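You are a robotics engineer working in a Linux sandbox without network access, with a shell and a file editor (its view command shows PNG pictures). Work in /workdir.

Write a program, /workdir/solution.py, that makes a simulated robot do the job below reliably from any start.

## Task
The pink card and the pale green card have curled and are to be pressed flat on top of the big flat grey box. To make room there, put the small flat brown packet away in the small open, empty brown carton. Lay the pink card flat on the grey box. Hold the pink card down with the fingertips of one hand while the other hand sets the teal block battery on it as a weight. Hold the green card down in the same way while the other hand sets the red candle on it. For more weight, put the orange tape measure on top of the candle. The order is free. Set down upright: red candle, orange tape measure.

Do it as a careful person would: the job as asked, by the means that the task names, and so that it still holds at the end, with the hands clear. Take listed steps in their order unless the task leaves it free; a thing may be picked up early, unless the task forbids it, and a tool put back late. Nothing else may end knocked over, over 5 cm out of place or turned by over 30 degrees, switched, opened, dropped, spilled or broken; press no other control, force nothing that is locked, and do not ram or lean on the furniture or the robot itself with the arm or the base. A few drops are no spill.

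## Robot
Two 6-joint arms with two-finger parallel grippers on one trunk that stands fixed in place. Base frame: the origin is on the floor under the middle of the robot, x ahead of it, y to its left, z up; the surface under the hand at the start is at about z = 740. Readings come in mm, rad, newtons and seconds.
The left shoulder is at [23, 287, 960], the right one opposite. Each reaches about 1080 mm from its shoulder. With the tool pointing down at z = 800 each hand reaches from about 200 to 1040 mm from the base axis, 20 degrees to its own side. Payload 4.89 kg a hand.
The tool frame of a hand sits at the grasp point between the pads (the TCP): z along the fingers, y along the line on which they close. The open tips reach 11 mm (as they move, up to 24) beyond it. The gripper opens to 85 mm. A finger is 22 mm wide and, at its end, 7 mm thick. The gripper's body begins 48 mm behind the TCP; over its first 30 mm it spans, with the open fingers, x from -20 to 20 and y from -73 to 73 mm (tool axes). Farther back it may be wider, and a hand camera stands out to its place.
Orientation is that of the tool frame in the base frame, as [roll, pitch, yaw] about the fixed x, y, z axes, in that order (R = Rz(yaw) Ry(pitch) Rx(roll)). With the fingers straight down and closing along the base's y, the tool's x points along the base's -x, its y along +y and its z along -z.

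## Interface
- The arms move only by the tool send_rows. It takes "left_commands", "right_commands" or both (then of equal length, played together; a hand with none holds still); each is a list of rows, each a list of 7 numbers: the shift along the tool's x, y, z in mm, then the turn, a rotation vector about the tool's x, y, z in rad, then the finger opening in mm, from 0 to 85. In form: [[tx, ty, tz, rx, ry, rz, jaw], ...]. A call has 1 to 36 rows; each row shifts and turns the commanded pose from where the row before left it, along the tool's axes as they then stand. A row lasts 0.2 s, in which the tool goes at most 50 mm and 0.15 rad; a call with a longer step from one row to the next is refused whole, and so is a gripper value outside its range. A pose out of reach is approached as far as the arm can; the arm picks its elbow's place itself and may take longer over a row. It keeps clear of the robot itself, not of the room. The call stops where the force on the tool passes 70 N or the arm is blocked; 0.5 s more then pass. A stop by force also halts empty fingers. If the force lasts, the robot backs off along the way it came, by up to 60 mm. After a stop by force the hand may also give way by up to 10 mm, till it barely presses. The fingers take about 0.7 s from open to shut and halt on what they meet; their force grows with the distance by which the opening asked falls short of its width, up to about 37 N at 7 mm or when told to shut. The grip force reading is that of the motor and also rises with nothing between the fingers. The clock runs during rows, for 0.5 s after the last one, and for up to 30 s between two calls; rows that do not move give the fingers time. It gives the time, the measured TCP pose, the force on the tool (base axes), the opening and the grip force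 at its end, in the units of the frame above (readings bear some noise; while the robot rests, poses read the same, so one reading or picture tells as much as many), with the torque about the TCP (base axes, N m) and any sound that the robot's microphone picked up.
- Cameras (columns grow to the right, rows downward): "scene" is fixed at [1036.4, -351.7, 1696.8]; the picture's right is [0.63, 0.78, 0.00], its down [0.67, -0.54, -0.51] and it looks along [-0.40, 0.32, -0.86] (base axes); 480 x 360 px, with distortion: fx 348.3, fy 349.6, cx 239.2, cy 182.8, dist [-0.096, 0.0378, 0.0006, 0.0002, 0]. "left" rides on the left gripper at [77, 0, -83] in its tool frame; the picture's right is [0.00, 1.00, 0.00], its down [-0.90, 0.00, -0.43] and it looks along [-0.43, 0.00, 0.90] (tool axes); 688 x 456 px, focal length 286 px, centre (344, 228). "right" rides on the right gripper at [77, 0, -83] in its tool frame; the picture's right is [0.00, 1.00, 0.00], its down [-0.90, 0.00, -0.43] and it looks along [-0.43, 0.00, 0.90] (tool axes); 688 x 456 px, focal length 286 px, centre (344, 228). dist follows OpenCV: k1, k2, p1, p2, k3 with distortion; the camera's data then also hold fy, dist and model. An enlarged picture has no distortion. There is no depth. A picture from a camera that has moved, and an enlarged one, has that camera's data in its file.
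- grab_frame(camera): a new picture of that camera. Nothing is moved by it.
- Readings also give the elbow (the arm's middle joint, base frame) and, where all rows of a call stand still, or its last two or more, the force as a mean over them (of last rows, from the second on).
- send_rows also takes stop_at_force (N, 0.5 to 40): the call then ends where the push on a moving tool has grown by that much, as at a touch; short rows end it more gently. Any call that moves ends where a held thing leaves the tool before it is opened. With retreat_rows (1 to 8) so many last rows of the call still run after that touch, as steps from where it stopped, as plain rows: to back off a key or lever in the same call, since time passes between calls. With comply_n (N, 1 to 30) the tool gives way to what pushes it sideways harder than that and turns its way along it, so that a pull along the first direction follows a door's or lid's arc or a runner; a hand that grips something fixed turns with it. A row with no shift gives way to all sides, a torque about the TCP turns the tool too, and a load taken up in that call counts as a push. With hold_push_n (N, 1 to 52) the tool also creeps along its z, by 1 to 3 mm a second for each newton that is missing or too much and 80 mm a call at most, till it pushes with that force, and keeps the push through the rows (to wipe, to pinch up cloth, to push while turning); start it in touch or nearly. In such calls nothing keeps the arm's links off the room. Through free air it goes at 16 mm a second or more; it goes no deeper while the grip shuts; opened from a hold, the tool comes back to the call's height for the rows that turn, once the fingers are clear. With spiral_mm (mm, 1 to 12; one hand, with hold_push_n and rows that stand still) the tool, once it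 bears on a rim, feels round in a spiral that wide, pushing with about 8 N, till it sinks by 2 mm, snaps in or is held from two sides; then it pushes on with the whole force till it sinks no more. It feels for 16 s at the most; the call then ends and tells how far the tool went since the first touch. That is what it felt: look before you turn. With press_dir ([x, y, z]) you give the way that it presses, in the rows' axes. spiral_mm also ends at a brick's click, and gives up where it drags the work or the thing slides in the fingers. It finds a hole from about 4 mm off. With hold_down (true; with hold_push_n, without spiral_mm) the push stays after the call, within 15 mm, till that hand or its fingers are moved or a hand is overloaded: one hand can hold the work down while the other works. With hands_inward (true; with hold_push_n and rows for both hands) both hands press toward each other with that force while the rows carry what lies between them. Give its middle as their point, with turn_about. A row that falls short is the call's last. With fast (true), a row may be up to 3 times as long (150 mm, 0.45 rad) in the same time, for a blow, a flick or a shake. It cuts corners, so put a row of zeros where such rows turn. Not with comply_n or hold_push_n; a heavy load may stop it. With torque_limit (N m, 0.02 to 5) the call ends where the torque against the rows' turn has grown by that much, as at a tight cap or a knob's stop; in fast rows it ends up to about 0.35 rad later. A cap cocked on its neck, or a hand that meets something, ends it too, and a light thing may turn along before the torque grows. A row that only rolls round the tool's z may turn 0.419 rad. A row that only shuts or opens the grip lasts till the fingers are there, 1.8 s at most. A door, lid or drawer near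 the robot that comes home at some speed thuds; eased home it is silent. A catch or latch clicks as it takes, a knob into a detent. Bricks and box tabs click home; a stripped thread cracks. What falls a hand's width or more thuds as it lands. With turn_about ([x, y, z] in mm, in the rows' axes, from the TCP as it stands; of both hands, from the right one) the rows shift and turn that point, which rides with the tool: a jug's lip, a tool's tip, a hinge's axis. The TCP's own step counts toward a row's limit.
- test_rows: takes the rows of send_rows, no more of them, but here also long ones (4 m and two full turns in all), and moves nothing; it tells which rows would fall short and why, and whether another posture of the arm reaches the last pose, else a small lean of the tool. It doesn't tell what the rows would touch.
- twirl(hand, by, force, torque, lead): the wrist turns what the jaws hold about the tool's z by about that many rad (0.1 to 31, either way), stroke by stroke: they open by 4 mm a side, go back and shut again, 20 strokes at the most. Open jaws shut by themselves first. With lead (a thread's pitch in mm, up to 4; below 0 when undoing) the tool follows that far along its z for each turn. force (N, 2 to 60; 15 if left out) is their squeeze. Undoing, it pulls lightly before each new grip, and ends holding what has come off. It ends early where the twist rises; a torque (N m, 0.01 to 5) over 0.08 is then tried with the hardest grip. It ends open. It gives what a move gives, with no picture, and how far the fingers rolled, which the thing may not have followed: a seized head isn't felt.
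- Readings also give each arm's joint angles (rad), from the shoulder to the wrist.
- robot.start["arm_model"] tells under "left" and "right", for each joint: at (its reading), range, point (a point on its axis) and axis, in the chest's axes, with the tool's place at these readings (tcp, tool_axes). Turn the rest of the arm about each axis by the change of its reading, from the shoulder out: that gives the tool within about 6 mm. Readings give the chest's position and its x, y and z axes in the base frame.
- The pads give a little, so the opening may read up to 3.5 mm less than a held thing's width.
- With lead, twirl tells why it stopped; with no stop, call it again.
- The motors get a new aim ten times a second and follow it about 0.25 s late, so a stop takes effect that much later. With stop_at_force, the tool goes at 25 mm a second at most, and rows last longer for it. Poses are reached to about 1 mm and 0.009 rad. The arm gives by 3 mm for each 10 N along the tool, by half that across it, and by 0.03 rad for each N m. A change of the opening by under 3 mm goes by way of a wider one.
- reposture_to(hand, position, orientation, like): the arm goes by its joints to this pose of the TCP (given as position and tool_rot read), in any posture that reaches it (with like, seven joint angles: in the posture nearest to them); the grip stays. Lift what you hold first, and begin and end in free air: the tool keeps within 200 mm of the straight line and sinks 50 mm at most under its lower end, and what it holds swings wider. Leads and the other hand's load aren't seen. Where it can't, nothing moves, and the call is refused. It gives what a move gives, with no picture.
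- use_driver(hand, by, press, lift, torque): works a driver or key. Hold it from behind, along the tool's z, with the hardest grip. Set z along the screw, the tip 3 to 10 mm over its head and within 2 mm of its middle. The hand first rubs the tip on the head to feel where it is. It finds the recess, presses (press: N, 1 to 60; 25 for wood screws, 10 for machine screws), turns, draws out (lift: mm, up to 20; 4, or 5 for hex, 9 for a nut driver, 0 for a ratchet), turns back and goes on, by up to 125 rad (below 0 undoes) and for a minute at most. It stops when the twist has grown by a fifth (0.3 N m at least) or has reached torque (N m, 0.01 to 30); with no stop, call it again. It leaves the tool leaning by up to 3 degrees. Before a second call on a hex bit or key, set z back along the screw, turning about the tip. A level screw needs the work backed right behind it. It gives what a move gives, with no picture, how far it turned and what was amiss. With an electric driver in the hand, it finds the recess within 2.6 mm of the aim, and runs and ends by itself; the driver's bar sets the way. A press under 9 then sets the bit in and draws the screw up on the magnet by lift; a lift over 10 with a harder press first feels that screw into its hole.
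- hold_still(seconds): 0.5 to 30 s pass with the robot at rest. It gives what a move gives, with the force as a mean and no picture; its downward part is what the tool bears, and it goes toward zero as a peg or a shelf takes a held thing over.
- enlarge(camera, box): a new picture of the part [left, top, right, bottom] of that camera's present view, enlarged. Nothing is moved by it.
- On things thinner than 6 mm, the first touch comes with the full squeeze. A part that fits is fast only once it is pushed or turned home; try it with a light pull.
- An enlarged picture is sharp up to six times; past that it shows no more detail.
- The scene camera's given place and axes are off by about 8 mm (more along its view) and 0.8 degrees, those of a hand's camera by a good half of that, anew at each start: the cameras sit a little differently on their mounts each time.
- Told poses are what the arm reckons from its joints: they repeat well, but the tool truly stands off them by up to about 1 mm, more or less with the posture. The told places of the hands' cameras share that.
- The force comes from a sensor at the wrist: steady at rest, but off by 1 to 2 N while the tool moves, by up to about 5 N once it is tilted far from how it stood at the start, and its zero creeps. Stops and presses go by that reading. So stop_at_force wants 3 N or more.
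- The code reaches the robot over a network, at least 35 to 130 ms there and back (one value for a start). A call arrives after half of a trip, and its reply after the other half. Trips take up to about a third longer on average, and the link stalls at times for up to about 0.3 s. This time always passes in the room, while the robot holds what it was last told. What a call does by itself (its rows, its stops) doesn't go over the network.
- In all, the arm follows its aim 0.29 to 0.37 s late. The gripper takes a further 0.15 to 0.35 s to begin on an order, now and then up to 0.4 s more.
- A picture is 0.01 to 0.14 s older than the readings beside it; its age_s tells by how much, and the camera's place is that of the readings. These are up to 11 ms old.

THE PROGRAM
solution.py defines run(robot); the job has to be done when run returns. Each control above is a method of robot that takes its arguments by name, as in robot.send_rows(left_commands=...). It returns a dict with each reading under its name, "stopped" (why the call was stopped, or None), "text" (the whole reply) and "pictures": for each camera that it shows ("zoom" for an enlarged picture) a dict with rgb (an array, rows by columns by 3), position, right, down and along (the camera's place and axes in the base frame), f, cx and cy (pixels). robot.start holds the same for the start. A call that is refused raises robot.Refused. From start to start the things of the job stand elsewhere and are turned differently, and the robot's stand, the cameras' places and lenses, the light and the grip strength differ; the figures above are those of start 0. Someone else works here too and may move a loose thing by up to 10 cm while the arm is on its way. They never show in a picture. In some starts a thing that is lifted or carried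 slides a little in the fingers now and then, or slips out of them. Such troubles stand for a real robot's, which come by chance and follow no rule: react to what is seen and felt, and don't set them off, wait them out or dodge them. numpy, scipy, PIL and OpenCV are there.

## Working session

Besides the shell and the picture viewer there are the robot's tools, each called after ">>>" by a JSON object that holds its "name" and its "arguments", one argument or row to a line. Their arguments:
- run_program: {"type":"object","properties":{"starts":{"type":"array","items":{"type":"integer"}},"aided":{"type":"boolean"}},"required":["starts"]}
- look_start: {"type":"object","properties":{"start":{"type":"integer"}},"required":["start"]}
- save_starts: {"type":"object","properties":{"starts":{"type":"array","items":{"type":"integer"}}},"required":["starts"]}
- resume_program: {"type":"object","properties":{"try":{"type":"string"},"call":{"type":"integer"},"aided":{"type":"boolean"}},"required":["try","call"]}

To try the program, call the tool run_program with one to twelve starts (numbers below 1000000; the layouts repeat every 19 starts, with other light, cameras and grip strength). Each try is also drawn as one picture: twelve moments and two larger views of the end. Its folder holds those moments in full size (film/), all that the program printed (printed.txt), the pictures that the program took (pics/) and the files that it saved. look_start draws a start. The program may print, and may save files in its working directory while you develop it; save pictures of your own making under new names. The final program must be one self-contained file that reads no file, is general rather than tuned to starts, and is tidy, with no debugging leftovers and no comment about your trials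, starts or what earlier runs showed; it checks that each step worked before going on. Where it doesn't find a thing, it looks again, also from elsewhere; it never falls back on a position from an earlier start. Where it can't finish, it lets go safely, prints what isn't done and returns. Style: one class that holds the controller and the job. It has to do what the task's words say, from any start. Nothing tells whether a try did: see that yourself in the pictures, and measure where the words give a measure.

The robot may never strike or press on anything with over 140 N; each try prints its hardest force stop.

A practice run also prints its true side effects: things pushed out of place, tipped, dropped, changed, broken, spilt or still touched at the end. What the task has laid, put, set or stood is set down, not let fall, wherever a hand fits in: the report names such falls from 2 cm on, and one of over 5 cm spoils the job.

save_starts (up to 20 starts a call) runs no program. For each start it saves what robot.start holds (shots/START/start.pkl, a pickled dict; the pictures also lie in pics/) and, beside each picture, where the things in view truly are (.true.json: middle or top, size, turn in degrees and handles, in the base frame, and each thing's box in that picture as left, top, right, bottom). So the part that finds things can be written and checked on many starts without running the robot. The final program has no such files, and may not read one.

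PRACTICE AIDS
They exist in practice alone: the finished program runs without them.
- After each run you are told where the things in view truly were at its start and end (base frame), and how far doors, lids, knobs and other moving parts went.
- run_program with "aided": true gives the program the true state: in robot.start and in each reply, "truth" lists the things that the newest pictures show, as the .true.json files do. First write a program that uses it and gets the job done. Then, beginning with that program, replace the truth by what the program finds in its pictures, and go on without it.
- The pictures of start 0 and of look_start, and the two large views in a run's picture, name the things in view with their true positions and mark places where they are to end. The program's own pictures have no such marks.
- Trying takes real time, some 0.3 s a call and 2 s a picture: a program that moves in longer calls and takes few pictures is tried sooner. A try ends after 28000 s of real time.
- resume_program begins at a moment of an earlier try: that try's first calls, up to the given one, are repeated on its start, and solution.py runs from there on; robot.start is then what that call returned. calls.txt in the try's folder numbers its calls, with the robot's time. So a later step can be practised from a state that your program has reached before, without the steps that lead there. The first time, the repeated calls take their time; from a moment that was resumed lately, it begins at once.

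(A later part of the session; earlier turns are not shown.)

>>> {"name": "run_program", "arguments": {
  "starts": [152,153,154,155,156,157,158,159,160,161,162,163]
}}

```text
start 152: the program ran to its end; ended at 347 s after 155 calls; force stops 0; side effects: none; picture: runs/023_start152/film.png
truly, at the start (base frame, mm): flat packet middle [777.0, 34.0, 839.0], turned 177.0 degrees; small brown carton inside top [610.0, -410.0, 744.0], turned 0.0 degrees; index card middle [485.0, -150.0, 852.0], turned 0.0 degrees; box of napkin rings middle [774.0, -26.0, 785.0], turned -93.0 degrees; teal nine volt battery middle [450.0, 314.0, 748.0], turned 35.0 degrees; green index card middle [701.0, -84.0, 830.0], turned 177.0 degrees; red pillar candle middle [806.0, 231.0, 775.0], turned -124.0 degrees; orange tape measure middle [869.0, -239.0, 774.0], turned 72.0 degrees; sewing machine hand wheel middle [665.0, 341.0, 980.0], turned to -0.0 degrees (shut 0.0, open 360.0); sewing machine winder spindle middle [640.0, 404.0, 1046.0], turned to -0.0 degrees (shut 0.0, open 360.0); sewing machine bobbin winder middle [640.0, 412.0, 1043.0], slid to 0.0 (shut 0.0, open 12.0); sewing machine stitch dial middle [587.0, 423.0, 980.0], turned to 0.0 degrees (shut 0.0, open 144.0); sewing machine reverse button middle [597.0, 381.0, 875.0], slid to -0.0 (shut 0.0, open 3.0); sewing machine start and stop button middle [594.0, 426.0, 875.0], slid to -0.0 (shut 0.0, open 3.0); sewing machine power switch middle [622.0, 345.0, 825.0], slid to 0.0 (shut 0.0, open 14.0); small brown carton left flap middle [546.0, -410.0, 885.0], turned to 100.1 degrees (shut 0.0, open 150.0)
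truly, at the end (base frame, mm): flat packet middle [610.0, -441.0, 775.0], turned 180.0 degrees; small brown carton inside top [610.0, -410.0, 744.0], turned 0.0 degrees; index card middle [791.0, 28.0, 831.0], turned 27.0 degrees; box of napkin rings middle [774.0, -26.0, 785.0], turned -93.0 degrees; teal nine volt battery middle [803.0, 38.0, 841.0], turned -63.0 degrees; green index card middle [701.0, -84.0, 830.0], turned 177.0 degrees; red pillar candle middle [711.0, -86.0, 866.0], turned -38.0 degrees; orange tape measure middle [711.0, -87.0, 935.0], turned 86.0 degrees; sewing machine bobbin winder middle [640.0, 412.0, 1043.0], slid to 0.0 (shut 0.0, open 12.0); sewing machine winder spindle middle [640.0, 404.0, 1046.0], turned to -0.0 degrees (shut 0.0, open 360.0); sewing machine stitch dial middle [587.0, 423.0, 980.0], turned to 0.0 degrees (shut 0.0, open 144.0); sewing machine hand wheel middle [665.0, 341.0, 980.0], turned to -0.0 degrees (shut 0.0, open 360.0); computer tower disc tray middle [526.0, -665.0, 1064.0], slid to 0.0 (shut 0.0, open 140.0); sewing machine start and stop button middle [594.0, 426.0, 875.0], slid to -0.0 (shut 0.0, open 3.0); sewing machine reverse button middle [597.0, 381.0, 875.0], slid to -0.0 (shut 0.0, open 3.0); sewing machine middle [644.0, 546.0, 908.0], turned -86.0 degrees
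truly, parts that move: sewing machine hand wheel turns from 0 (shut) to 360 (open) degrees: -0 at the start, -0 to -0 on the way, -0 at the end; sewing machine winder spindle turns from 0 (shut) to 360 (open) degrees: -0 at the start, -0 to -0 on the way, -0 at the end; sewing machine bobbin winder slides from 0 (shut) to 12 (open) mm: 0 at the start, 0 to 0 on the way, 0 at the end; sewing machine stitch dial turns from 0 (shut) to 144 (open) degrees: 0 at the start, 0 to 0 on the way, 0 at the end; sewing machine reverse button slides from 0 (shut) to 3 (open) mm: -0 at the start, -0 to -0 on the way, -0 at the end; sewing machine start and stop button slides from 0 (shut) to 3 (open) mm: -0 at the start, -0 to -0 on the way, -0 at the end; sewing machine power switch slides from 0 (shut) to 14 (open) mm: 0 at the start, 0 to 0 on the way, 0 at the end; small brown carton left flap turns from 0 (shut) to 150 (open) degrees: 100.1 at the start, 100.1 to 100.1 on the way, 100.1 at the end
The job is done.

start 153: the program ran to its end; ended at 318 s after 148 calls; force stops 0; side effects: none; picture: runs/023_start153/film.png
truly, at the start (base frame, mm): flat packet middle [624.0, -90.0, 839.0], turned 3.0 degrees; small brown carton inside top [510.0, -410.0, 744.0], turned 0.0 degrees; index card middle [385.0, -150.0, 852.0], turned 0.0 degrees; box of napkin rings middle [621.0, -30.0, 785.0], turned 93.0 degrees; teal nine volt battery middle [373.0, 322.0, 748.0], turned -176.0 degrees; green index card middle [688.0, 35.0, 830.0], turned 3.0 degrees; red pillar candle middle [402.0, 18.0, 775.0], turned -39.0 degrees; orange tape measure middle [645.0, -326.0, 774.0], turned 150.0 degrees; sewing machine hand wheel middle [565.0, 341.0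, 980.0], turned to -0.0 degrees (shut 0.0, open 360.0); sewing machine winder spindle middle [540.0, 404.0, 1046.0], turned to -0.0 degrees (shut 0.0, open 360.0); small brown carton left flap middle [446.0, -410.0, 885.0], turned to 100.1 degrees (shut 0.0, open 150.0); sewing machine bobbin winder middle [540.0, 412.0, 1043.0], slid to 0.0 (shut 0.0, open 12.0); sewing machine stitch dial middle [487.0, 423.0, 980.0], turned to 0.0 degrees (shut 0.0, open 144.0); recipe tin lid middle [395.0, -150.0, 843.0], turned to -0.0 degrees (shut 0.0, open 100.0); small brown carton middle [510.0, -410.0, 790.0], turned 0.0 degrees; sewing machine reverse button middle [497.0, 381.0, 875.0], slid to -0.0 (shut 0.0, open 3.0)
truly, at the end (base frame, mm): flat packet middle [510.0, -442.0, 775.0], turned 0.0 degrees; index card middle [590.0, -89.0, 831.0], turned 42.0 degrees; box of napkin rings middle [621.0, -30.0, 785.0], turned 93.0 degrees; teal nine volt battery middle [598.0, -81.0, 841.0], turned 146.0 degrees; green index card middle [688.0, 35.0, 830.0], turned 3.0 degrees; red pillar candle middle [700.0, 34.0, 866.0], turned -81.0 degrees; orange tape measure middle [700.0, 34.0, 935.0], turned -177.0 degrees; sewing machine winder spindle middle [540.0, 404.0, 1046.0], turned to -0.0 degrees (shut 0.0, open 360.0); sewing machine bobbin winder middle [540.0, 412.0, 1043.0], slid to 0.0 (shut 0.0, open 12.0); computer tower disc tray middle [426.0, -665.0, 1064.0], slid to 0.0 (shut 0.0, open 140.0); sewing machine stitch dial middle [487.0, 423.0, 980.0], turned to 0.0 degrees (shut 0.0, open 144.0); sewing machine hand wheel middle [565.0, 341.0, 980.0], turned to -0.0 degrees (shut 0.0, open 360.0); small brown carton left flap middle [446.0, -410.0, 885.0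], turned to 100.1 degrees (shut 0.0, open 150.0); sewing machine start and stop button middle [494.0, 426.0, 875.0], slid to -0.0 (shut 0.0, open 3.0); sewing machine middle [544.0, 546.0, 908.0], turned -86.0 degrees; computer tower power button middle [367.0, -666.0, 920.0], slid to -0.0 (shut 0.0, open 3.0)
truly, parts that move: sewing machine hand wheel turns from 0 (shut) to 360 (open) degrees: -0 at the start, -0 to -0 on the way, -0 at the end; sewing machine winder spindle turns from 0 (shut) to 360 (open) degrees: -0 at the start, -0 to -0 on the way, -0 at the end; small brown carton left flap turns from 0 (shut) to 150 (open) degrees: 100.1 at the start, 100.1 to 100.1 on the way, 100.1 at the end; sewing machine bobbin winder slides from 0 (shut) to 12 (open) mm: 0 at the start, 0 to 0 on the way, 0 at the end; sewing machine stitch dial turns from 0 (shut) to 144 (open) degrees: 0 at the start, 0 to 0 on the way, 0 at the end; recipe tin lid turns from 0 (shut) to 100 (open) degrees: -0 at the start, -0 to -0 on the way, -0 at the end; sewing machine reverse button slides from 0 (shut) to 3 (open) mm: -0 at the start, -0 to -0 on the way, -0 at the end; small white box front flap turns from 0 (shut) to 150 (open) degrees: 92 at the start, 92 to 92 on the way, 92 at the end
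The job is done.

start 154: the program ran to its end; ended at 433 s after 202 calls; force stops 0; side effects: none; picture: runs/023_start154/film.png
truly, at the start (base frame, mm): flat packet middle [670.0, 50.0, 839.0], turned -90.0 degrees; small brown carton inside top [610.0, -310.0, 744.0], turned 0.0 degrees; index card middle [485.0, -50.0, 852.0], turned 0.0 degrees; box of napkin rings middle [730.0, 50.0, 785.0], turned 0.0 degrees; teal nine volt battery middle [470.0, 410.0, 748.0], turned -90.0 degrees; green index card middle [792.0, -20.0, 830.0], turned -90.0 degrees; red pillar candle middle [714.0, 233.0, 775.0], turned -158.0 degrees; orange tape measure middle [866.0, -197.0, 774.0], turned 66.0 degrees; small white box front flap middle [400.0, 259.0, 864.0], turned to 92.0 degrees (shut 0.0, open 150.0); sewing machine winder spindle middle [640.0, 504.0, 1046.0], turned to -0.0 degrees (shut 0.0, open 360.0); sewing machine hand wheel middle [665.0, 441.0, 980.0], turned to -0.0 degrees (shut 0.0, open 360.0); sewing machine bobbin winder middle [640.0, 512.0, 1043.0], slid to 0.0 (shut 0.0, open 12.0); small brown carton left flap middle [546.0, -310.0, 885.0], turned to 100.1 degrees (shut 0.0, open 150.0); sewing machine stitch dial middle [587.0, 523.0, 980.0], turned to 0.0 degrees (shut 0.0, open 144.0); recipe tin lid middle [495.0, -50.0, 843.0], turned to -0.0 degrees (shut 0.0, open 100.0); sewing machine reverse button middle [597.0, 481.0, 875.0], slid to -0.0 (shut 0.0, open 3.0)
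truly, at the end (base frame, mm): flat packet middle [610.0, -341.0, 775.0], turned 0.0 degrees; small brown carton inside top [610.0, -310.0, 744.0], turned 0.0 degrees; index card middle [675.0, 79.0, 831.0], turned 32.0 degrees; box of napkin rings middle [730.0, 50.0, 785.0], turned 0.0 degrees; teal nine volt battery middle [684.0, 89.0, 841.0], turned -133.0 degrees; green index card middle [792.0, -20.0, 830.0], turned -90.0 degrees; red pillar candle middle [791.0, -3.0, 866.0], turned 23.0 degrees; orange tape measure middle [790.0, -3.0, 935.0], turned -60.0 degrees; sewing machine winder spindle middle [640.0, 504.0, 1046.0], turned to -0.0 degrees (shut 0.0, open 360.0); sewing machine bobbin winder middle [640.0, 512.0, 1043.0], slid to 0.0 (shut 0.0, open 12.0); computer tower eject button middle [469.0, -621.0, 1042.0], slid to -0.0 (shut 0.0, open 3.0); computer tower disc tray middle [526.0, -565.0, 1064.0], slid to 0.0 (shut 0.0, open 140.0); sewing machine hand wheel middle [665.0, 441.0, 980.0], turned to -0.0 degrees (shut 0.0, open 360.0); computer tower power button middle [467.0, -566.0, 920.0], slid to -0.0 (shut 0.0, open 3.0); sewing machine middle [644.0, 646.0, 908.0], turned -86.0 degrees
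truly, parts that move: small white box front flap turns from 0 (shut) to 150 (open) degrees: 92 at the start, 92 to 92 on the way, 92 at the end; sewing machine winder spindle turns from 0 (shut) to 360 (open) degrees: -0 at the start, -0 to -0 on the way, -0 at the end; sewing machine hand wheel turns from 0 (shut) to 360 (open) degrees: -0 at the start, -0 to -0 on the way, -0 at the end; sewing machine bobbin winder slides from 0 (shut) to 12 (open) mm: 0 at the start, 0 to 0 on the way, 0 at the end; small brown carton left flap turns from 0 (shut) to 150 (open) degrees: 100.1 at the start, 100.1 to 100.1 on the way, 100.1 at the end; sewing machine stitch dial turns from 0 (shut) to 144 (open) degrees: 0 at the start, 0 to 0 on the way, 0 at the end; recipe tin lid turns from 0 (shut) to 100 (open) degrees: -0 at the start, -0 to -0 on the way, -0 at the end; sewing machine reverse button slides from 0 (shut) to 3 (open) mm: -0 at the start, -0 to -0 on the way, -0 at the end
the packet slipped out of the fingers
the pink card slipped out of the fingers
the tape measure slipped out of the fingers
The job is done.

start 155: the program ran to its end; ended at 364 s after 169 calls; force stops 0; side effects: none; picture: runs/023_start155/film.png
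truly, at the start (base frame, mm): flat packet middle [620.0, 31.0, 839.0], turned -97.0 degrees; small brown carton inside top [560.0, -310.0, 744.0], turned 0.0 degrees; index card middle [435.0, -50.0, 852.0], turned 0.0 degrees; box of napkin rings middle [680.0, 23.0, 785.0], turned -7.0 degrees; teal nine volt battery middle [432.0, 429.0, 748.0], turned -2.0 degrees; green index card middle [733.0, -54.0, 830.0], turned -97.0 degrees; red pillar candle middle [732.0, 332.0, 775.0], turned -51.0 degrees; orange tape measure middle [790.0, -171.0, 774.0], turned 176.0 degrees; small brown carton left flap middle [496.0, -310.0, 885.0], turned to 100.1 degrees (shut 0.0, open 150.0); sewing machine hand wheel middle [615.0, 441.0, 980.0], turned to -0.0 degrees (shut 0.0, open 360.0); sewing machine winder spindle middle [590.0, 504.0, 1046.0], turned to -0.0 degrees (shut 0.0, open 360.0); recipe tin lid middle [445.0, -50.0, 843.0], turned to -0.0 degrees (shut 0.0, open 100.0); small white box front flap middle [350.0, 259.0, 864.0], turned to 92.0 degrees (shut 0.0, open 150.0); sewing machine bobbin winder middle [590.0, 512.0, 1043.0], slid to 0.0 (shut 0.0, open 12.0); sewing machine stitch dial middle [537.0, 523.0, 980.0], turned to 0.0 degrees (shut 0.0, open 144.0); small brown carton middle [560.0, -310.0, 790.0], turned 0.0 degrees
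truly, at the end (base frame, mm): flat packet middle [560.0, -291.0, 775.0], turned 180.0 degrees; small brown carton inside top [560.0, -310.0, 744.0], turned 0.0 degrees; index card middle [666.0, 55.0, 831.0], turned 21.0 degrees; box of napkin rings middle [680.0, 23.0, 785.0], turned -7.0 degrees; teal nine volt battery middle [680.0, 64.0, 841.0], turned -130.0 degrees; green index card middle [733.0, -54.0, 830.0], turned -97.0 degrees; red pillar candle middle [730.0, -67.0, 866.0], turned -53.0 degrees; orange tape measure middle [730.0, -68.0, 935.0], turned -172.0 degrees; sewing machine winder spindle middle [590.0, 504.0, 1046.0], turned to -0.0 degrees (shut 0.0, open 360.0); sewing machine bobbin winder middle [590.0, 512.0, 1043.0], slid to 0.0 (shut 0.0, open 12.0); computer tower eject button middle [419.0, -621.0, 1042.0], slid to -0.0 (shut 0.0, open 3.0); sewing machine hand wheel middle [615.0, 441.0, 980.0], turned to -0.0 degrees (shut 0.0, open 360.0); computer tower middle [627.0, -562.0, 928.0], turned -89.0 degrees; small brown carton left flap middle [496.0, -310.0, 885.0], turned to 100.1 degrees (shut 0.0, open 150.0); sewing machine middle [594.0, 646.0, 908.0], turned -86.0 degrees; sewing machine power switch middle [572.0, 445.0, 825.0], slid to 0.0 (shut 0.0, open 14.0)
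truly, parts that move: small brown carton left flap turns from 0 (shut) to 150 (open) degrees: 100.1 at the start, 100.1 to 100.1 on the way, 100.1 at the end; sewing machine hand wheel turns from 0 (shut) to 360 (open) degrees: -0 at the start, -0 to -0 on the way, -0 at the end; sewing machine winder spindle turns from 0 (shut) to 360 (open) degrees: -0 at the start, -0 to -0 on the way, -0 at the end; recipe tin lid turns from 0 (shut) to 100 (open) degrees: -0 at the start, -0 to -0 on the way, -0 at the end; small white box front flap turns from 0 (shut) to 150 (open) degrees: 92 at the start, 92 to 92 on the way, 92 at the end; sewing machine bobbin winder slides from 0 (shut) to 12 (open) mm: 0 at the start, 0 to 0 on the way, 0 at the end; sewing machine stitch dial turns from 0 (shut) to 144 (open) degrees: 0 at the start, 0 to 0 on the way, 0 at the end; sewing machine reverse button slides from 0 (shut) to 3 (open) mm: -0 at the start, -0 to -0 on the way, -0 at the end
the candle slipped out of the fingers
The job is done.

start 156: the program ran to its end; ended at 328 s after 152 calls; force stops 0; side effects: none; picture: runs/023_start156/film.png
truly, at the start (base frame, mm): flat packet middle [600.0, -101.0, 839.0], turned -2.0 degrees; small brown carton inside top [510.0, -410.0, 744.0], turned 0.0 degrees; index card middle [385.0, -150.0, 852.0], turned 0.0 degrees; box of napkin rings middle [602.0, -41.0, 785.0], turned 88.0 degrees; teal nine volt battery middle [381.0, 324.0, 748.0], turned -85.0 degrees; green index card middle [674.0, 19.0, 830.0], turned -2.0 degrees; red pillar candle middle [718.0, 314.0, 775.0], turned -146.0 degrees; orange tape measure middle [638.0, -269.0, 774.0], turned -17.0 degrees; sewing machine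 winder spindle middle [540.0, 404.0, 1046.0], turned to -0.0 degrees (shut 0.0, open 360.0); sewing machine bobbin winder middle [540.0, 412.0, 1043.0], slid to 0.0 (shut 0.0, open 12.0); sewing machine hand wheel middle [565.0, 341.0, 980.0], turned to -0.0 degrees (shut 0.0, open 360.0); sewing machine stitch dial middle [487.0, 423.0, 980.0], turned to 0.0 degrees (shut 0.0, open 144.0); recipe tin lid middle [395.0, -150.0, 843.0], turned to -0.0 degrees (shut 0.0, open 100.0); sewing machine reverse button middle [497.0, 381.0, 875.0], slid to -0.0 (shut 0.0, open 3.0); small brown carton left flap middle [446.0, -410.0, 885.0], turned to 100.1 degrees (shut 0.0, open 150.0); sewing machine start and stop button middle [494.0, 426.0, 875.0], slid to -0.0 (shut 0.0, open 3.0)
truly, at the end (base frame, mm): flat packet middle [492.0, -457.0, 796.0], turned -17.0 degrees; small brown carton inside top [510.0, -410.0, 744.0], turned 0.0 degrees; index card middle [562.0, -97.0, 831.0], turned 53.0 degrees; box of napkin rings middle [602.0, -41.0, 785.0], turned 88.0 degrees; teal nine volt battery middle [570.0, -84.0, 841.0], turned -128.0 degrees; green index card middle [674.0, 18.0, 830.0], turned -2.0 degrees; red pillar candle middle [687.0, 16.0, 866.0], turned -102.0 degrees; orange tape measure middle [687.0, 17.0, 935.0], turned 13.0 degrees; sewing machine bobbin winder middle [540.0, 412.0, 1043.0], slid to 0.0 (shut 0.0, open 12.0); sewing machine winder spindle middle [540.0, 404.0, 1046.0], turned to -0.0 degrees (shut 0.0, open 360.0); sewing machine stitch dial middle [487.0, 423.0, 980.0], turned to 0.0 degrees (shut 0.0, open 144.0); sewing machine hand wheel middle [565.0, 341.0, 980.0], turned to -0.0 degrees (shut 0.0, open 360.0); computer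 tower disc tray middle [426.0, -665.0, 1064.0], slid to 0.0 (shut 0.0, open 140.0); sewing machine start and stop button middle [494.0, 426.0, 875.0], slid to -0.0 (shut 0.0, open 3.0); sewing machine reverse button middle [497.0, 381.0, 875.0], slid to -0.0 (shut 0.0, open 3.0); sewing machine middle [544.0, 546.0, 908.0], turned -86.0 degrees
truly, parts that move: sewing machine winder spindle turns from 0 (shut) to 360 (open) degrees: -0 at the start, -0 to -0 on the way, -0 at the end; sewing machine bobbin winder slides from 0 (shut) to 12 (open) mm: 0 at the start, 0 to 0 on the way, 0 at the end; sewing machine hand wheel turns from 0 (shut) to 360 (open) degrees: -0 at the start, -0 to -0 on the way, -0 at the end; sewing machine stitch dial turns from 0 (shut) to 144 (open) degrees: 0 at the start, 0 to 0 on the way, 0 at the end; recipe tin lid turns from 0 (shut) to 100 (open) degrees: -0 at the start, -0 to -0 on the way, -0 at the end; sewing machine reverse button slides from 0 (shut) to 3 (open) mm: -0 at the start, -0 to -0 on the way, -0 at the end; small brown carton left flap turns from 0 (shut) to 150 (open) degrees: 100.1 at the start, 100.1 to 100.1 on the way, 100.1 at the end; sewing machine start and stop button slides from 0 (shut) to 3 (open) mm: -0 at the start, -0 to -0 on the way, -0 at the end
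The job is done.

start 157: the program ran to its end; ended at 334 s after 150 calls; force stops 0; side effects: none; picture: runs/023_start157/film.png
truly, at the start (base frame, mm): flat packet middle [836.0, -5.0, 839.0], turned 177.0 degrees; small brown carton inside top [660.0, -360.0, 744.0], turned 0.0 degrees; index card middle [535.0, -100.0, 852.0], turned 0.0 degrees; box of napkin rings middle [833.0, -65.0, 785.0], turned -93.0 degrees; teal nine volt battery middle [522.0, 442.0, 748.0], turned -169.0 degrees; green index card middle [760.0, -124.0, 830.0], turned 177.0 degrees; red pillar candle middle [645.0, 254.0, 775.0], turned -129.0 degrees; orange tape measure middle [780.0, -284.0, 774.0], turned -173.0 degrees; small brown carton left flap middle [596.0, -360.0, 885.0], turned to 100.1 degrees (shut 0.0, open 150.0); small white box front flap middle [450.0, 209.0, 864.0], turned to 92.0 degrees (shut 0.0, open 150.0); recipe tin lid middle [545.0, -100.0, 843.0], turned to -0.0 degrees (shut 0.0, open 100.0); sewing machine hand wheel middle [715.0, 391.0, 980.0], turned to -0.0 degrees (shut 0.0, open 360.0); sewing machine winder spindle middle [690.0, 454.0, 1046.0], turned to -0.0 degrees (shut 0.0, open 360.0); sewing machine bobbin winder middle [690.0, 462.0, 1043.0], slid to 0.0 (shut 0.0, open 12.0); sewing machine stitch dial middle [637.0, 473.0, 980.0], turned to 0.0 degrees (shut 0.0, open 144.0); small white box middle [495.0, 215.0, 782.0], turned -82.0 degrees
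truly, at the end (base frame, mm): flat packet middle [660.0, -389.0, 775.0], turned 180.0 degrees; index card middle [814.0, -3.0, 831.0], turned 11.0 degrees; box of napkin rings middle [833.0, -65.0, 785.0], turned -93.0 degrees; teal nine volt battery middle [799.0, -4.0, 841.0], turned 146.0 degrees; green index card middle [760.0, -124.0, 830.0], turned 177.0 degrees; red pillar candle middle [748.0, -124.0, 866.0], turned 138.0 degrees; orange tape measure middle [747.0, -123.0, 935.0], turned -155.0 degrees; sewing machine winder spindle middle [690.0, 454.0, 1046.0], turned to -0.0 degrees (shut 0.0, open 360.0); sewing machine bobbin winder middle [690.0, 462.0, 1043.0], slid to 0.0 (shut 0.0, open 12.0); computer tower disc tray middle [576.0, -615.0, 1064.0], slid to 0.0 (shut 0.0, open 140.0); sewing machine stitch dial middle [637.0, 473.0, 980.0], turned to 0.0 degrees (shut 0.0, open 144.0); sewing machine hand wheel middle [715.0, 391.0, 980.0], turned to -0.0 degrees (shut 0.0, open 360.0); computer tower power button middle [517.0, -616.0, 920.0], slid to -0.0 (shut 0.0, open 3.0); sewing machine start and stop button middle [644.0, 476.0, 875.0], slid to -0.0 (shut 0.0, open 3.0); sewing machine reverse button middle [647.0, 431.0, 875.0], slid to -0.0 (shut 0.0, open 3.0); small brown carton left flap middle [595.0, -360.0, 885.0], turned to 100.1 degrees (shut 0.0, open 150.0)
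truly, parts that move: small brown carton left flap turns from 0 (shut) to 150 (open) degrees: 100.1 at the start, 100.1 to 100.1 on the way, 100.1 at the end; small white box front flap turns from 0 (shut) to 150 (open) degrees: 92 at the start, 92 to 92 on the way, 92 at the end; recipe tin lid turns from 0 (shut) to 100 (open) degrees: -0 at the start, -0 to -0 on the way, -0 at the end; sewing machine hand wheel turns from 0 (shut) to 360 (open) degrees: -0 at the start, -0 to -0 on the way, -0 at the end; sewing machine winder spindle turns from 0 (shut) to 360 (open) degrees: -0 at the start, -0 to -0 on the way, -0 at the end; sewing machine bobbin winder slides from 0 (shut) to 12 (open) mm: 0 at the start, 0 to 0 on the way, 0 at the end; sewing machine stitch dial turns from 0 (shut) to 144 (open) degrees: 0 at the start, 0 to 0 on the way, 0 at the end; computer tower disc tray slides from 0 (shut) to 140 (open) mm: 0 at the start, 0 to 0 on the way, 0 at the end
The job is done.

start 158: the program ran to its end; ended at 306 s after 156 calls; force stops 0; side effects: none; picture: runs/023_start158/film.png
truly, at the start (base frame, mm): flat packet middle [721.0, 143.0, 839.0], turned 176.0 degrees; small brown carton inside top [560.0, -310.0, 744.0], turned 0.0 degrees; index card middle [435.0, -50.0, 852.0], turned 0.0 degrees; box of napkin rings middle [717.0, 83.0, 785.0], turned -94.0 degrees; teal nine volt battery middle [414.0, 420.0, 748.0], turned 14.0 degrees; green index card middle [643.0, 25.0, 830.0], turned 176.0 degrees; red pillar candle middle [513.0, 352.0, 775.0], turned 138.0 degrees; orange tape measure middle [651.0, -157.0, 774.0], turned -2.0 degrees; sewing machine winder spindle middle [590.0, 504.0, 1046.0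], turned to -0.0 degrees (shut 0.0, open 360.0); small brown carton left flap middle [496.0, -310.0, 885.0], turned to 100.1 degrees (shut 0.0, open 150.0); sewing machine bobbin winder middle [590.0, 512.0, 1043.0], slid to 0.0 (shut 0.0, open 12.0); sewing machine hand wheel middle [615.0, 441.0, 980.0], turned to -0.0 degrees (shut 0.0, open 360.0); sewing machine stitch dial middle [537.0, 523.0, 980.0], turned to 0.0 degrees (shut 0.0, open 144.0); recipe tin lid middle [445.0, -50.0, 843.0], turned to -0.0 degrees (shut 0.0, open 100.0); small white box front flap middle [350.0, 259.0, 864.0], turned to 92.0 degrees (shut 0.0, open 150.0); sewing machine reverse button middle [547.0, 481.0, 875.0], slid to -0.0 (shut 0.0, open 3.0)
truly, at the end (base frame, mm): flat packet middle [560.0, -339.0, 775.0], turned 180.0 degrees; index card middle [729.0, 143.0, 831.0], turned 25.0 degrees; box of napkin rings middle [717.0, 83.0, 785.0], turned -94.0 degrees; teal nine volt battery middle [739.0, 149.0, 841.0], turned -50.0 degrees; green index card middle [685.0, -9.0, 830.0], turned 180.0 degrees; red pillar candle middle [674.0, -9.0, 866.0], turned 108.0 degrees; orange tape measure middle [674.0, -9.0, 935.0], turned 15.0 degrees; computer tower disc tray middle [476.0, -565.0, 1064.0], slid to 0.0 (shut 0.0, open 140.0); sewing machine bobbin winder middle [590.0, 512.0, 1043.0], slid to 0.0 (shut 0.0, open 12.0); computer tower eject button middle [419.0, -621.0, 1042.0], slid to -0.0 (shut 0.0, open 3.0); sewing machine hand wheel middle [615.0, 441.0, 980.0], turned to -0.0 degrees (shut 0.0, open 360.0); computer tower power button middle [417.0, -566.0, 920.0], slid to -0.0 (shut 0.0, open 3.0); small brown carton left flap middle [495.0, -310.0, 885.0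], turned to 100.1 degrees (shut 0.0, open 150.0); sewing machine middle [594.0, 646.0, 908.0], turned -86.0 degrees; computer tower middle [627.0, -562.0, 928.0], turned -89.0 degrees; sewing machine power switch middle [572.0, 445.0, 825.0], slid to 0.0 (shut 0.0, open 14.0)
truly, parts that move: sewing machine winder spindle turns from 0 (shut) to 360 (open) degrees: -0 at the start, -0 to -0 on the way, -0 at the end; small brown carton left flap turns from 0 (shut) to 150 (open) degrees: 100.1 at the start, 100.1 to 100.1 on the way, 100.1 at the end; sewing machine bobbin winder slides from 0 (shut) to 12 (open) mm: 0 at the start, 0 to 0 on the way, 0 at the end; sewing machine hand wheel turns from 0 (shut) to 360 (open) degrees: -0 at the start, -0 to -0 on the way, -0 at the end; sewing machine stitch dial turns from 0 (shut) to 144 (open) degrees: 0 at the start, 0 to 0 on the way, 0 at the end; recipe tin lid turns from 0 (shut) to 100 (open) degrees: -0 at the start, -0 to -0 on the way, -0 at the end; small white box front flap turns from 0 (shut) to 150 (open) degrees: 92 at the start, 92 to 92 on the way, 92 at the end; sewing machine reverse button slides from 0 (shut) to 3 (open) mm: -0 at the start, -0 to -0 on the way, -0 at the end
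The job is done.

start 159: the program ran to its end; ended at 424 s after 187 calls; force stops 0; side effects: none; picture: runs/023_start159/film.png
truly, at the start (base frame, mm): flat packet middle [755.0, 44.0, 839.0], turned 80.0 degrees; small brown carton inside top [560.0, -360.0, 744.0], turned 0.0 degrees; index card middle [435.0, -100.0, 852.0], turned 0.0 degrees; box of napkin rings middle [696.0, 55.0, 785.0], turned 170.0 degrees; teal nine volt battery middle [420.0, 360.0, 748.0], turned -90.0 degrees; green index card middle [647.0, 135.0, 830.0], turned 80.0 degrees; red pillar candle middle [573.0, 273.0, 775.0], turned 67.0 degrees; orange tape measure middle [782.0, -153.0, 774.0], turned -173.0 degrees; sewing machine winder spindle middle [590.0, 454.0, 1046.0], turned to -0.0 degrees (shut 0.0, open 360.0); sewing machine hand wheel middle [615.0, 391.0, 980.0], turned to -0.0 degrees (shut 0.0, open 360.0); sewing machine bobbin winder middle [590.0, 462.0, 1043.0], slid to 0.0 (shut 0.0, open 12.0); sewing machine stitch dial middle [537.0, 473.0, 980.0], turned to 0.0 degrees (shut 0.0, open 144.0); small brown carton left flap middle [496.0, -360.0, 885.0], turned to 100.1 degrees (shut 0.0, open 150.0); sewing machine reverse button middle [547.0, 431.0, 875.0], slid to -0.0 (shut 0.0, open 3.0); sewing machine start and stop button middle [544.0, 476.0, 875.0], slid to -0.0 (shut 0.0, open 3.0); recipe tin lid middle [445.0, -100.0, 843.0], turned to -0.0 degrees (shut 0.0, open 100.0)
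truly, at the end (base frame, mm): flat packet middle [560.0, -395.0, 775.0], turned 0.0 degrees; small brown carton inside top [560.0, -360.0, 744.0], turned 0.0 degrees; index card middle [730.0, 17.0, 831.0], turned 18.0 degrees; box of napkin rings middle [696.0, 55.0, 785.0], turned 170.0 degrees; teal nine volt battery middle [741.0, 22.0, 841.0], turned -163.0 degrees; green index card middle [648.0, 135.0, 830.0], turned 80.0 degrees; red pillar candle middle [649.0, 147.0, 866.0], turned 44.0 degrees; orange tape measure middle [649.0, 147.0, 935.0], turned -145.0 degrees; sewing machine winder spindle middle [590.0, 454.0, 1046.0], turned to -0.0 degrees (shut 0.0, open 360.0); sewing machine bobbin winder middle [590.0, 462.0, 1043.0], slid to 0.0 (shut 0.0, open 12.0); sewing machine hand wheel middle [615.0, 391.0, 980.0], turned to -0.0 degrees (shut 0.0, open 360.0); small brown carton left flap middle [495.0, -360.0, 885.0], turned to 100.1 degrees (shut 0.0, open 150.0); computer tower middle [627.0, -612.0, 928.0], turned -89.0 degrees; sewing machine middle [594.0, 596.0, 908.0], turned -86.0 degrees; sewing machine power switch middle [572.0, 395.0, 825.0], slid to 0.0 (shut 0.0, open 14.0)
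truly, parts that move: sewing machine winder spindle turns from 0 (shut) to 360 (open) degrees: -0 at the start, -0 to -0 on the way, -0 at the end; sewing machine hand wheel turns from 0 (shut) to 360 (open) degrees: -0 at the start, -0 to -0 on the way, -0 at the end; sewing machine bobbin winder slides from 0 (shut) to 12 (open) mm: 0 at the start, 0 to 0 on the way, 0 at the end; sewing machine stitch dial turns from 0 (shut) to 144 (open) degrees: 0 at the start, 0 to 0 on the way, 0 at the end; small brown carton left flap turns from 0 (shut) to 150 (open) degrees: 100.1 at the start, 100.1 to 100.1 on the way, 100.1 at the end; sewing machine reverse button slides from 0 (shut) to 3 (open) mm: -0 at the start, -0 to -0 on the way, -0 at the end; sewing machine start and stop button slides from 0 (shut) to 3 (open) mm: -0 at the start, -0 to -0 on the way, -0 at the end; recipe tin lid turns from 0 (shut) to 100 (open) degrees: -0 at the start, -0 to -0 on the way, -0 at the end
the candle slipped out of the fingers
The job is done.

start 160: the program ran to its end; ended at 336 s after 155 calls; force stops 0; side effects: none; picture: runs/023_start160/film.png
truly, at the start (base frame, mm): flat packet middle [643.0, 370.0, 839.0], turned -79.0 degrees; small brown carton inside top [560.0, 40.0, 744.0], turned 0.0 degrees; index card middle [435.0, 300.0, 852.0], turned 0.0 degrees; box of napkin rings middle [702.0, 382.0, 785.0], turned 11.0 degrees; teal nine volt battery middle [420.0, 760.0, 748.0], turned -90.0 degrees; green index card middle [776.0, 325.0, 830.0], turned -79.0 degrees; red pillar candle middle [753.0, 811.0, 775.0], turned -63.0 degrees; orange tape measure middle [713.0, 152.0, 774.0], turned 11.0 degrees; small brown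 carton left flap middle [496.0, 40.0, 885.0], turned to 100.1 degrees (shut 0.0, open 150.0); small white box front flap middle [350.0, 609.0, 864.0], turned to 92.0 degrees (shut 0.0, open 150.0); small brown carton middle [560.0, 40.0, 790.0], turned 0.0 degrees; recipe tin lid middle [445.0, 300.0, 843.0], turned to -0.0 degrees (shut 0.0, open 100.0); computer tower power button middle [417.0, -216.0, 920.0], slid to -0.0 (shut 0.0, open 3.0); sewing machine hand wheel middle [615.0, 791.0, 980.0], turned to -0.0 degrees (shut 0.0, open 360.0); recipe tin middle [450.0, 300.0, 790.0], turned -90.0 degrees; computer tower middle [627.0, -212.0, 928.0], turned -89.0 degrees
truly, at the end (base frame, mm): flat packet middle [561.0, 37.0, 775.0], turned -180.0 degrees; small brown carton inside top [561.0, 40.0, 744.0], turned 0.0 degrees; index card middle [641.0, 393.0, 831.0], turned -1.0 degrees; box of napkin rings middle [702.0, 382.0, 785.0], turned 11.0 degrees; teal nine volt battery middle [655.0, 395.0, 841.0], turned 179.0 degrees; green index card middle [776.0, 326.0, 830.0], turned -79.0 degrees; red pillar candle middle [774.0, 336.0, 866.0], turned 98.0 degrees; orange tape measure middle [774.0, 338.0, 935.0], turned 25.0 degrees; small white box front flap middle [350.0, 609.0, 864.0], turned to 92.0 degrees (shut 0.0, open 150.0); sewing machine hand wheel middle [615.0, 791.0, 980.0], turned to -0.0 degrees (shut 0.0, open 360.0); computer tower middle [627.0, -212.0, 928.0], turned -89.0 degrees
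truly, parts that move: small brown carton left flap turns from 0 (shut) to 150 (open) degrees: 100.1 at the start, 100.1 to 100.1 on the way, 100.1 at the end; small white box front flap turns from 0 (shut) to 150 (open) degrees: 92 at the start, 92 to 92 on the way, 92 at the end; recipe tin lid turns from 0 (shut) to 100 (open) degrees: -0 at the start, -0 to -0 on the way, -0 at the end; computer tower power button slides from 0 (shut) to 3 (open) mm: -0 at the start, -0 to -0 on the way, -0 at the end; sewing machine hand wheel turns from 0 (shut) to 360 (open) degrees: -0 at the start, -0 to -0 on the way, -0 at the end; sewing machine winder spindle turns from 0 (shut) to 360 (open) degrees: -0 at the start, -0 to -0 on the way, -0 at the end; sewing machine bobbin winder slides from 0 (shut) to 12 (open) mm: 0 at the start, 0 to 0 on the way, 0 at the end; computer tower disc tray slides from 0 (shut) to 140 (open) mm: 0 at the start, 0 to 0 on the way, 0 at the end
The job is done.

start 161: the program ran to its end; ended at 472 s after 235 calls; force stops 0; side effects: none; picture: runs/023_start161/film.png
truly, at the start (base frame, mm): flat packet middle [693.0, 25.0, 839.0], turned -91.0 degrees; small brown carton inside top [610.0, -410.0, 744.0], turned 0.0 degrees; index card middle [485.0, -150.0, 852.0], turned 0.0 degrees; box of napkin rings middle [753.0, 25.0, 785.0], turned -1.0 degrees; teal nine volt battery middle [470.0, 310.0, 748.0], turned -90.0 degrees; green index card middle [814.0, -46.0, 830.0], turned -91.0 degrees; red pillar candle middle [530.0, 45.0, 775.0], turned 2.0 degrees; orange tape measure middle [822.0, -297.0, 774.0], turned 72.0 degrees; recipe tin lid middle [495.0, -150.0, 843.0], turned to -0.0 degrees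 (shut 0.0, open 100.0); small brown carton left flap middle [546.0, -410.0, 885.0], turned to 100.1 degrees (shut 0.0, open 150.0); sewing machine hand wheel middle [665.0, 341.0, 980.0], turned to -0.0 degrees (shut 0.0, open 360.0); recipe tin middle [500.0, -150.0, 790.0], turned -90.0 degrees; sewing machine winder spindle middle [640.0, 404.0, 1046.0], turned to -0.0 degrees (shut 0.0, open 360.0); small white box front flap middle [400.0, 159.0, 864.0], turned to 92.0 degrees (shut 0.0, open 150.0); sewing machine bobbin winder middle [640.0, 412.0, 1043.0], slid to 0.0 (shut 0.0, open 12.0); sewing machine stitch dial middle [587.0, 423.0, 980.0], turned to 0.0 degrees (shut 0.0, open 144.0)
truly, at the end (base frame, mm): flat packet middle [610.0, -442.0, 775.0], turned 180.0 degrees; small brown carton inside top [610.0, -410.0, 744.0], turned 0.0 degrees; index card middle [687.0, 29.0, 831.0], turned 40.0 degrees; box of napkin rings middle [753.0, 25.0, 785.0], turned -1.0 degrees; teal nine volt battery middle [696.0, 37.0, 841.0], turned -139.0 degrees; green index card middle [815.0, -46.0, 830.0], turned -90.0 degrees; red pillar candle middle [813.0, -33.0, 866.0], turned 137.0 degrees; orange tape measure middle [814.0, -33.0, 935.0], turned 90.0 degrees; sewing machine winder spindle middle [640.0, 404.0, 1046.0], turned to -0.0 degrees (shut 0.0, open 360.0); sewing machine bobbin winder middle [640.0, 412.0, 1043.0], slid to 0.0 (shut 0.0, open 12.0); computer tower disc tray middle [526.0, -665.0, 1064.0], slid to 0.0 (shut 0.0, open 140.0); computer tower eject button middle [469.0, -721.0, 1042.0], slid to -0.0 (shut 0.0, open 3.0); sewing machine hand wheel middle [665.0, 341.0, 980.0], turned to -0.0 degrees (shut 0.0, open 360.0); small brown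 carton left flap middle [545.0, -410.0, 885.0], turned to 100.1 degrees (shut 0.0, open 150.0); computer tower power button middle [467.0, -666.0, 920.0], slid to -0.0 (shut 0.0, open 3.0); sewing machine middle [644.0, 546.0, 908.0], turned -86.0 degrees
truly, parts that move: recipe tin lid turns from 0 (shut) to 100 (open) degrees: -0 at the start, -0 to -0 on the way, -0 at the end; small brown carton left flap turns from 0 (shut) to 150 (open) degrees: 100.1 at the start, 100.1 to 100.1 on the way, 100.1 at the end; sewing machine hand wheel turns from 0 (shut) to 360 (open) degrees: -0 at the start, -0 to -0 on the way, -0 at the end; sewing machine winder spindle turns from 0 (shut) to 360 (open) degrees: -0 at the start, -0 to -0 on the way, -0 at the end; small white box front flap turns from 0 (shut) to 150 (open) degrees: 92 at the start, 92 to 92 on the way, 92 at the end; sewing machine bobbin winder slides from 0 (shut) to 12 (open) mm: 0 at the start, 0 to 0 on the way, 0 at the end; sewing machine stitch dial turns from 0 (shut) to 144 (open) degrees: 0 at the start, 0 to 0 on the way, 0 at the end; computer tower disc tray slides from 0 (shut) to 140 (open) mm: 0 at the start, 0 to 0 on the way, 0 at the end
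the packet slipped out of the fingers
the packet slipped out of the fingers
the packet slipped out of the fingers
The job is done.

start 162: the program ran to its end; ended at 422 s after 217 calls; force stops 0; side effects: none; picture: runs/023_start162/film.png
truly, at the start (base frame, mm): flat packet middle [690.0, 35.0, 839.0], turned -77.0 degrees; small brown carton inside top [610.0, -260.0, 744.0], turned 0.0 degrees; index card middle [485.0, 0.0, 852.0], turned 0.0 degrees; box of napkin rings middle [748.0, 49.0, 785.0], turned 13.0 degrees; teal nine volt battery middle [470.0, 460.0, 748.0], turned -90.0 degrees; green index card middle [824.0, -5.0, 830.0], turned -77.0 degrees; red pillar candle middle [842.0, 314.0, 775.0], turned 41.0 degrees; orange tape measure middle [853.0, -175.0, 774.0], turned 159.0 degrees; small brown carton left flap middle [546.0, -260.0, 885.0], turned to 100.1 degrees (shut 0.0, open 150.0); small white box front flap middle [400.0, 309.0, 864.0], turned to 92.0 degrees (shut 0.0, open 150.0); sewing machine hand wheel middle [665.0, 491.0, 980.0], turned to -0.0 degrees (shut 0.0, open 360.0); recipe tin lid middle [495.0, 0.0, 843.0], turned to -0.0 degrees (shut 0.0, open 100.0); small brown carton middle [610.0, -260.0, 790.0], turned 0.0 degrees; small white box middle [445.0, 315.0, 782.0], turned -82.0 degrees; sewing machine winder spindle middle [640.0, 554.0, 1046.0], turned to -0.0 degrees (shut 0.0, open 360.0); sewing machine bobbin winder middle [640.0, 562.0, 1043.0], slid to 0.0 (shut 0.0, open 12.0)
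truly, at the end (base frame, mm): flat packet middle [625.0, -267.0, 753.0], turned 95.0 degrees; small brown carton inside top [610.0, -260.0, 744.0], turned 0.0 degrees; index card middle [685.0, 90.0, 831.0], turned 30.0 degrees; box of napkin rings middle [748.0, 49.0, 785.0], turned 13.0 degrees; teal nine volt battery middle [698.0, 97.0, 841.0], turned -135.0 degrees; green index card middle [808.0, 20.0, 830.0], turned -75.0 degrees; red pillar candle middle [810.0, 8.0, 866.0], turned -111.0 degrees; orange tape measure middle [811.0, 8.0, 935.0], turned 164.0 degrees; computer tower disc tray middle [526.0, -515.0, 1064.0], slid to 0.0 (shut 0.0, open 140.0); computer tower eject button middle [469.0, -571.0, 1042.0], slid to -0.0 (shut 0.0, open 3.0); sewing machine winder spindle middle [640.0, 554.0, 1046.0], turned to -0.0 degrees (shut 0.0, open 360.0); sewing machine bobbin winder middle [640.0, 562.0, 1043.0], slid to 0.0 (shut 0.0, open 12.0); sewing machine hand wheel middle [665.0, 491.0, 980.0], turned to -0.0 degrees (shut 0.0, open 360.0); computer tower power button middle [467.0, -516.0, 920.0], slid to -0.0 (shut 0.0, open 3.0); small white box front flap middle [400.0, 309.0, 864.0], turned to 92.0 degrees (shut 0.0, open 150.0)
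truly, parts that move: small brown carton left flap turns from 0 (shut) to 150 (open) degrees: 100.1 at the start, 100.1 to 100.1 on the way, 100.1 at the end; small white box front flap turns from 0 (shut) to 150 (open) degrees: 92 at the start, 92 to 92 on the way, 92 at the end; sewing machine hand wheel turns from 0 (shut) to 360 (open) degrees: -0 at the start, -0 to -0 on the way, -0 at the end; recipe tin lid turns from 0 (shut) to 100 (open) degrees: -0 at the start, -0 to -0 on the way, -0 at the end; sewing machine winder spindle turns from 0 (shut) to 360 (open) degrees: -0 at the start, -0 to -0 on the way, -0 at the end; sewing machine bobbin winder slides from 0 (shut) to 12 (open) mm: 0 at the start, 0 to 0 on the way, 0 at the end; sewing machine stitch dial turns from 0 (shut) to 144 (open) degrees: 0 at the start, 0 to 0 on the way, 0 at the end; computer tower disc tray slides from 0 (shut) to 140 (open) mm: 0 at the start, 0 to 0 on the way, 0 at the end
the packet slipped out of the fingers
the packet cannot be found
the green card was not under the fingertips
The job is done.

start 163: the program ran to its end; ended at 565 s after 281 calls; force stops 0; side effects: none; picture: runs/023_start163/film.png
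truly, at the start (base frame, mm): flat packet middle [813.0, 127.0, 839.0], turned -94.0 degrees; small brown carton inside top [560.0, -360.0, 744.0], turned 0.0 degrees; index card middle [435.0, -100.0, 852.0], turned 0.0 degrees; box of napkin rings middle [873.0, 123.0, 785.0], turned -4.0 degrees; teal nine volt battery middle [420.0, 360.0, 748.0], turned -90.0 degrees; green index card middle [930.0, 49.0, 830.0], turned -94.0 degrees; red pillar candle middle [770.0, 365.0, 775.0], turned -42.0 degrees; orange tape measure middle [575.0, -163.0, 774.0], turned 159.0 degrees; sewing machine hand wheel middle [615.0, 391.0, 980.0], turned to -0.0 degrees (shut 0.0, open 360.0); sewing machine winder spindle middle [590.0, 454.0, 1046.0], turned to -0.0 degrees (shut 0.0, open 360.0); sewing machine bobbin winder middle [590.0, 462.0, 1043.0], slid to 0.0 (shut 0.0, open 12.0); sewing machine stitch dial middle [537.0, 473.0, 980.0], turned to 0.0 degrees (shut 0.0, open 144.0); sewing machine reverse button middle [547.0, 431.0, 875.0], slid to -0.0 (shut 0.0, open 3.0); small brown carton left flap middle [496.0, -360.0, 885.0], turned to 100.1 degrees (shut 0.0, open 150.0); recipe tin lid middle [445.0, -100.0, 843.0], turned to -0.0 degrees (shut 0.0, open 100.0); sewing machine power switch middle [572.0, 395.0, 825.0], slid to 0.0 (shut 0.0, open 14.0)
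truly, at the end (base frame, mm): flat packet middle [560.0, -394.0, 776.0], turned -180.0 degrees; small brown carton inside top [560.0, -360.0, 744.0], turned 0.0 degrees; index card middle [857.0, 156.0, 831.0], turned 41.0 degrees; box of napkin rings middle [873.0, 123.0, 785.0], turned -4.0 degrees; teal nine volt battery middle [870.0, 171.0, 841.0], turned -124.0 degrees; green index card middle [930.0, 49.0, 830.0], turned -94.0 degrees; red pillar candle middle [930.0, 61.0, 866.0], turned -152.0 degrees; orange tape measure middle [930.0, 62.0, 935.0], turned 176.0 degrees; sewing machine winder spindle middle [590.0, 454.0, 1046.0], turned to -0.0 degrees (shut 0.0, open 360.0); sewing machine bobbin winder middle [590.0, 462.0, 1043.0], slid to 0.0 (shut 0.0, open 12.0); computer tower disc tray middle [476.0, -615.0, 1064.0], slid to 0.0 (shut 0.0, open 140.0); computer tower eject button middle [419.0, -671.0, 1042.0], slid to -0.0 (shut 0.0, open 3.0); sewing machine hand wheel middle [615.0, 391.0, 980.0], turned to -0.0 degrees (shut 0.0, open 360.0); computer tower power button middle [417.0, -616.0, 920.0], slid to -0.0 (shut 0.0, open 3.0); small brown carton left flap middle [495.0, -360.0, 885.0], turned to 100.1 degrees (shut 0.0, open 150.0); computer tower middle [627.0, -612.0, 928.0], turned -89.0 degrees
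truly, parts that move: sewing machine hand wheel turns from 0 (shut) to 360 (open) degrees: -0 at the start, -0 to -0 on the way, -0 at the end; sewing machine winder spindle turns from 0 (shut) to 360 (open) degrees: -0 at the start, -0 to -0 on the way, -0 at the end; sewing machine bobbin winder slides from 0 (shut) to 12 (open) mm: 0 at the start, 0 to 0 on the way, 0 at the end; sewing machine stitch dial turns from 0 (shut) to 144 (open) degrees: 0 at the start, 0 to 0 on the way, 0 at the end; sewing machine reverse button slides from 0 (shut) to 3 (open) mm: -0 at the start, -0 to -0 on the way, -0 at the end; small brown carton left flap turns from 0 (shut) to 150 (open) degrees: 100.1 at the start, 100.1 to 100.1 on the way, 100.1 at the end; recipe tin lid turns from 0 (shut) to 100 (open) degrees: -0 at the start, -0 to -0 on the way, -0 at the end; sewing machine power switch slides from 0 (shut) to 14 (open) mm: 0 at the start, 0 to 0 on the way, 0 at the end
the tape measure slipped out of the fingers
the tape measure slipped out of the fingers
the tape measure slipped out of the fingers
the tape measure slipped out of the fingers
The job is done.
```

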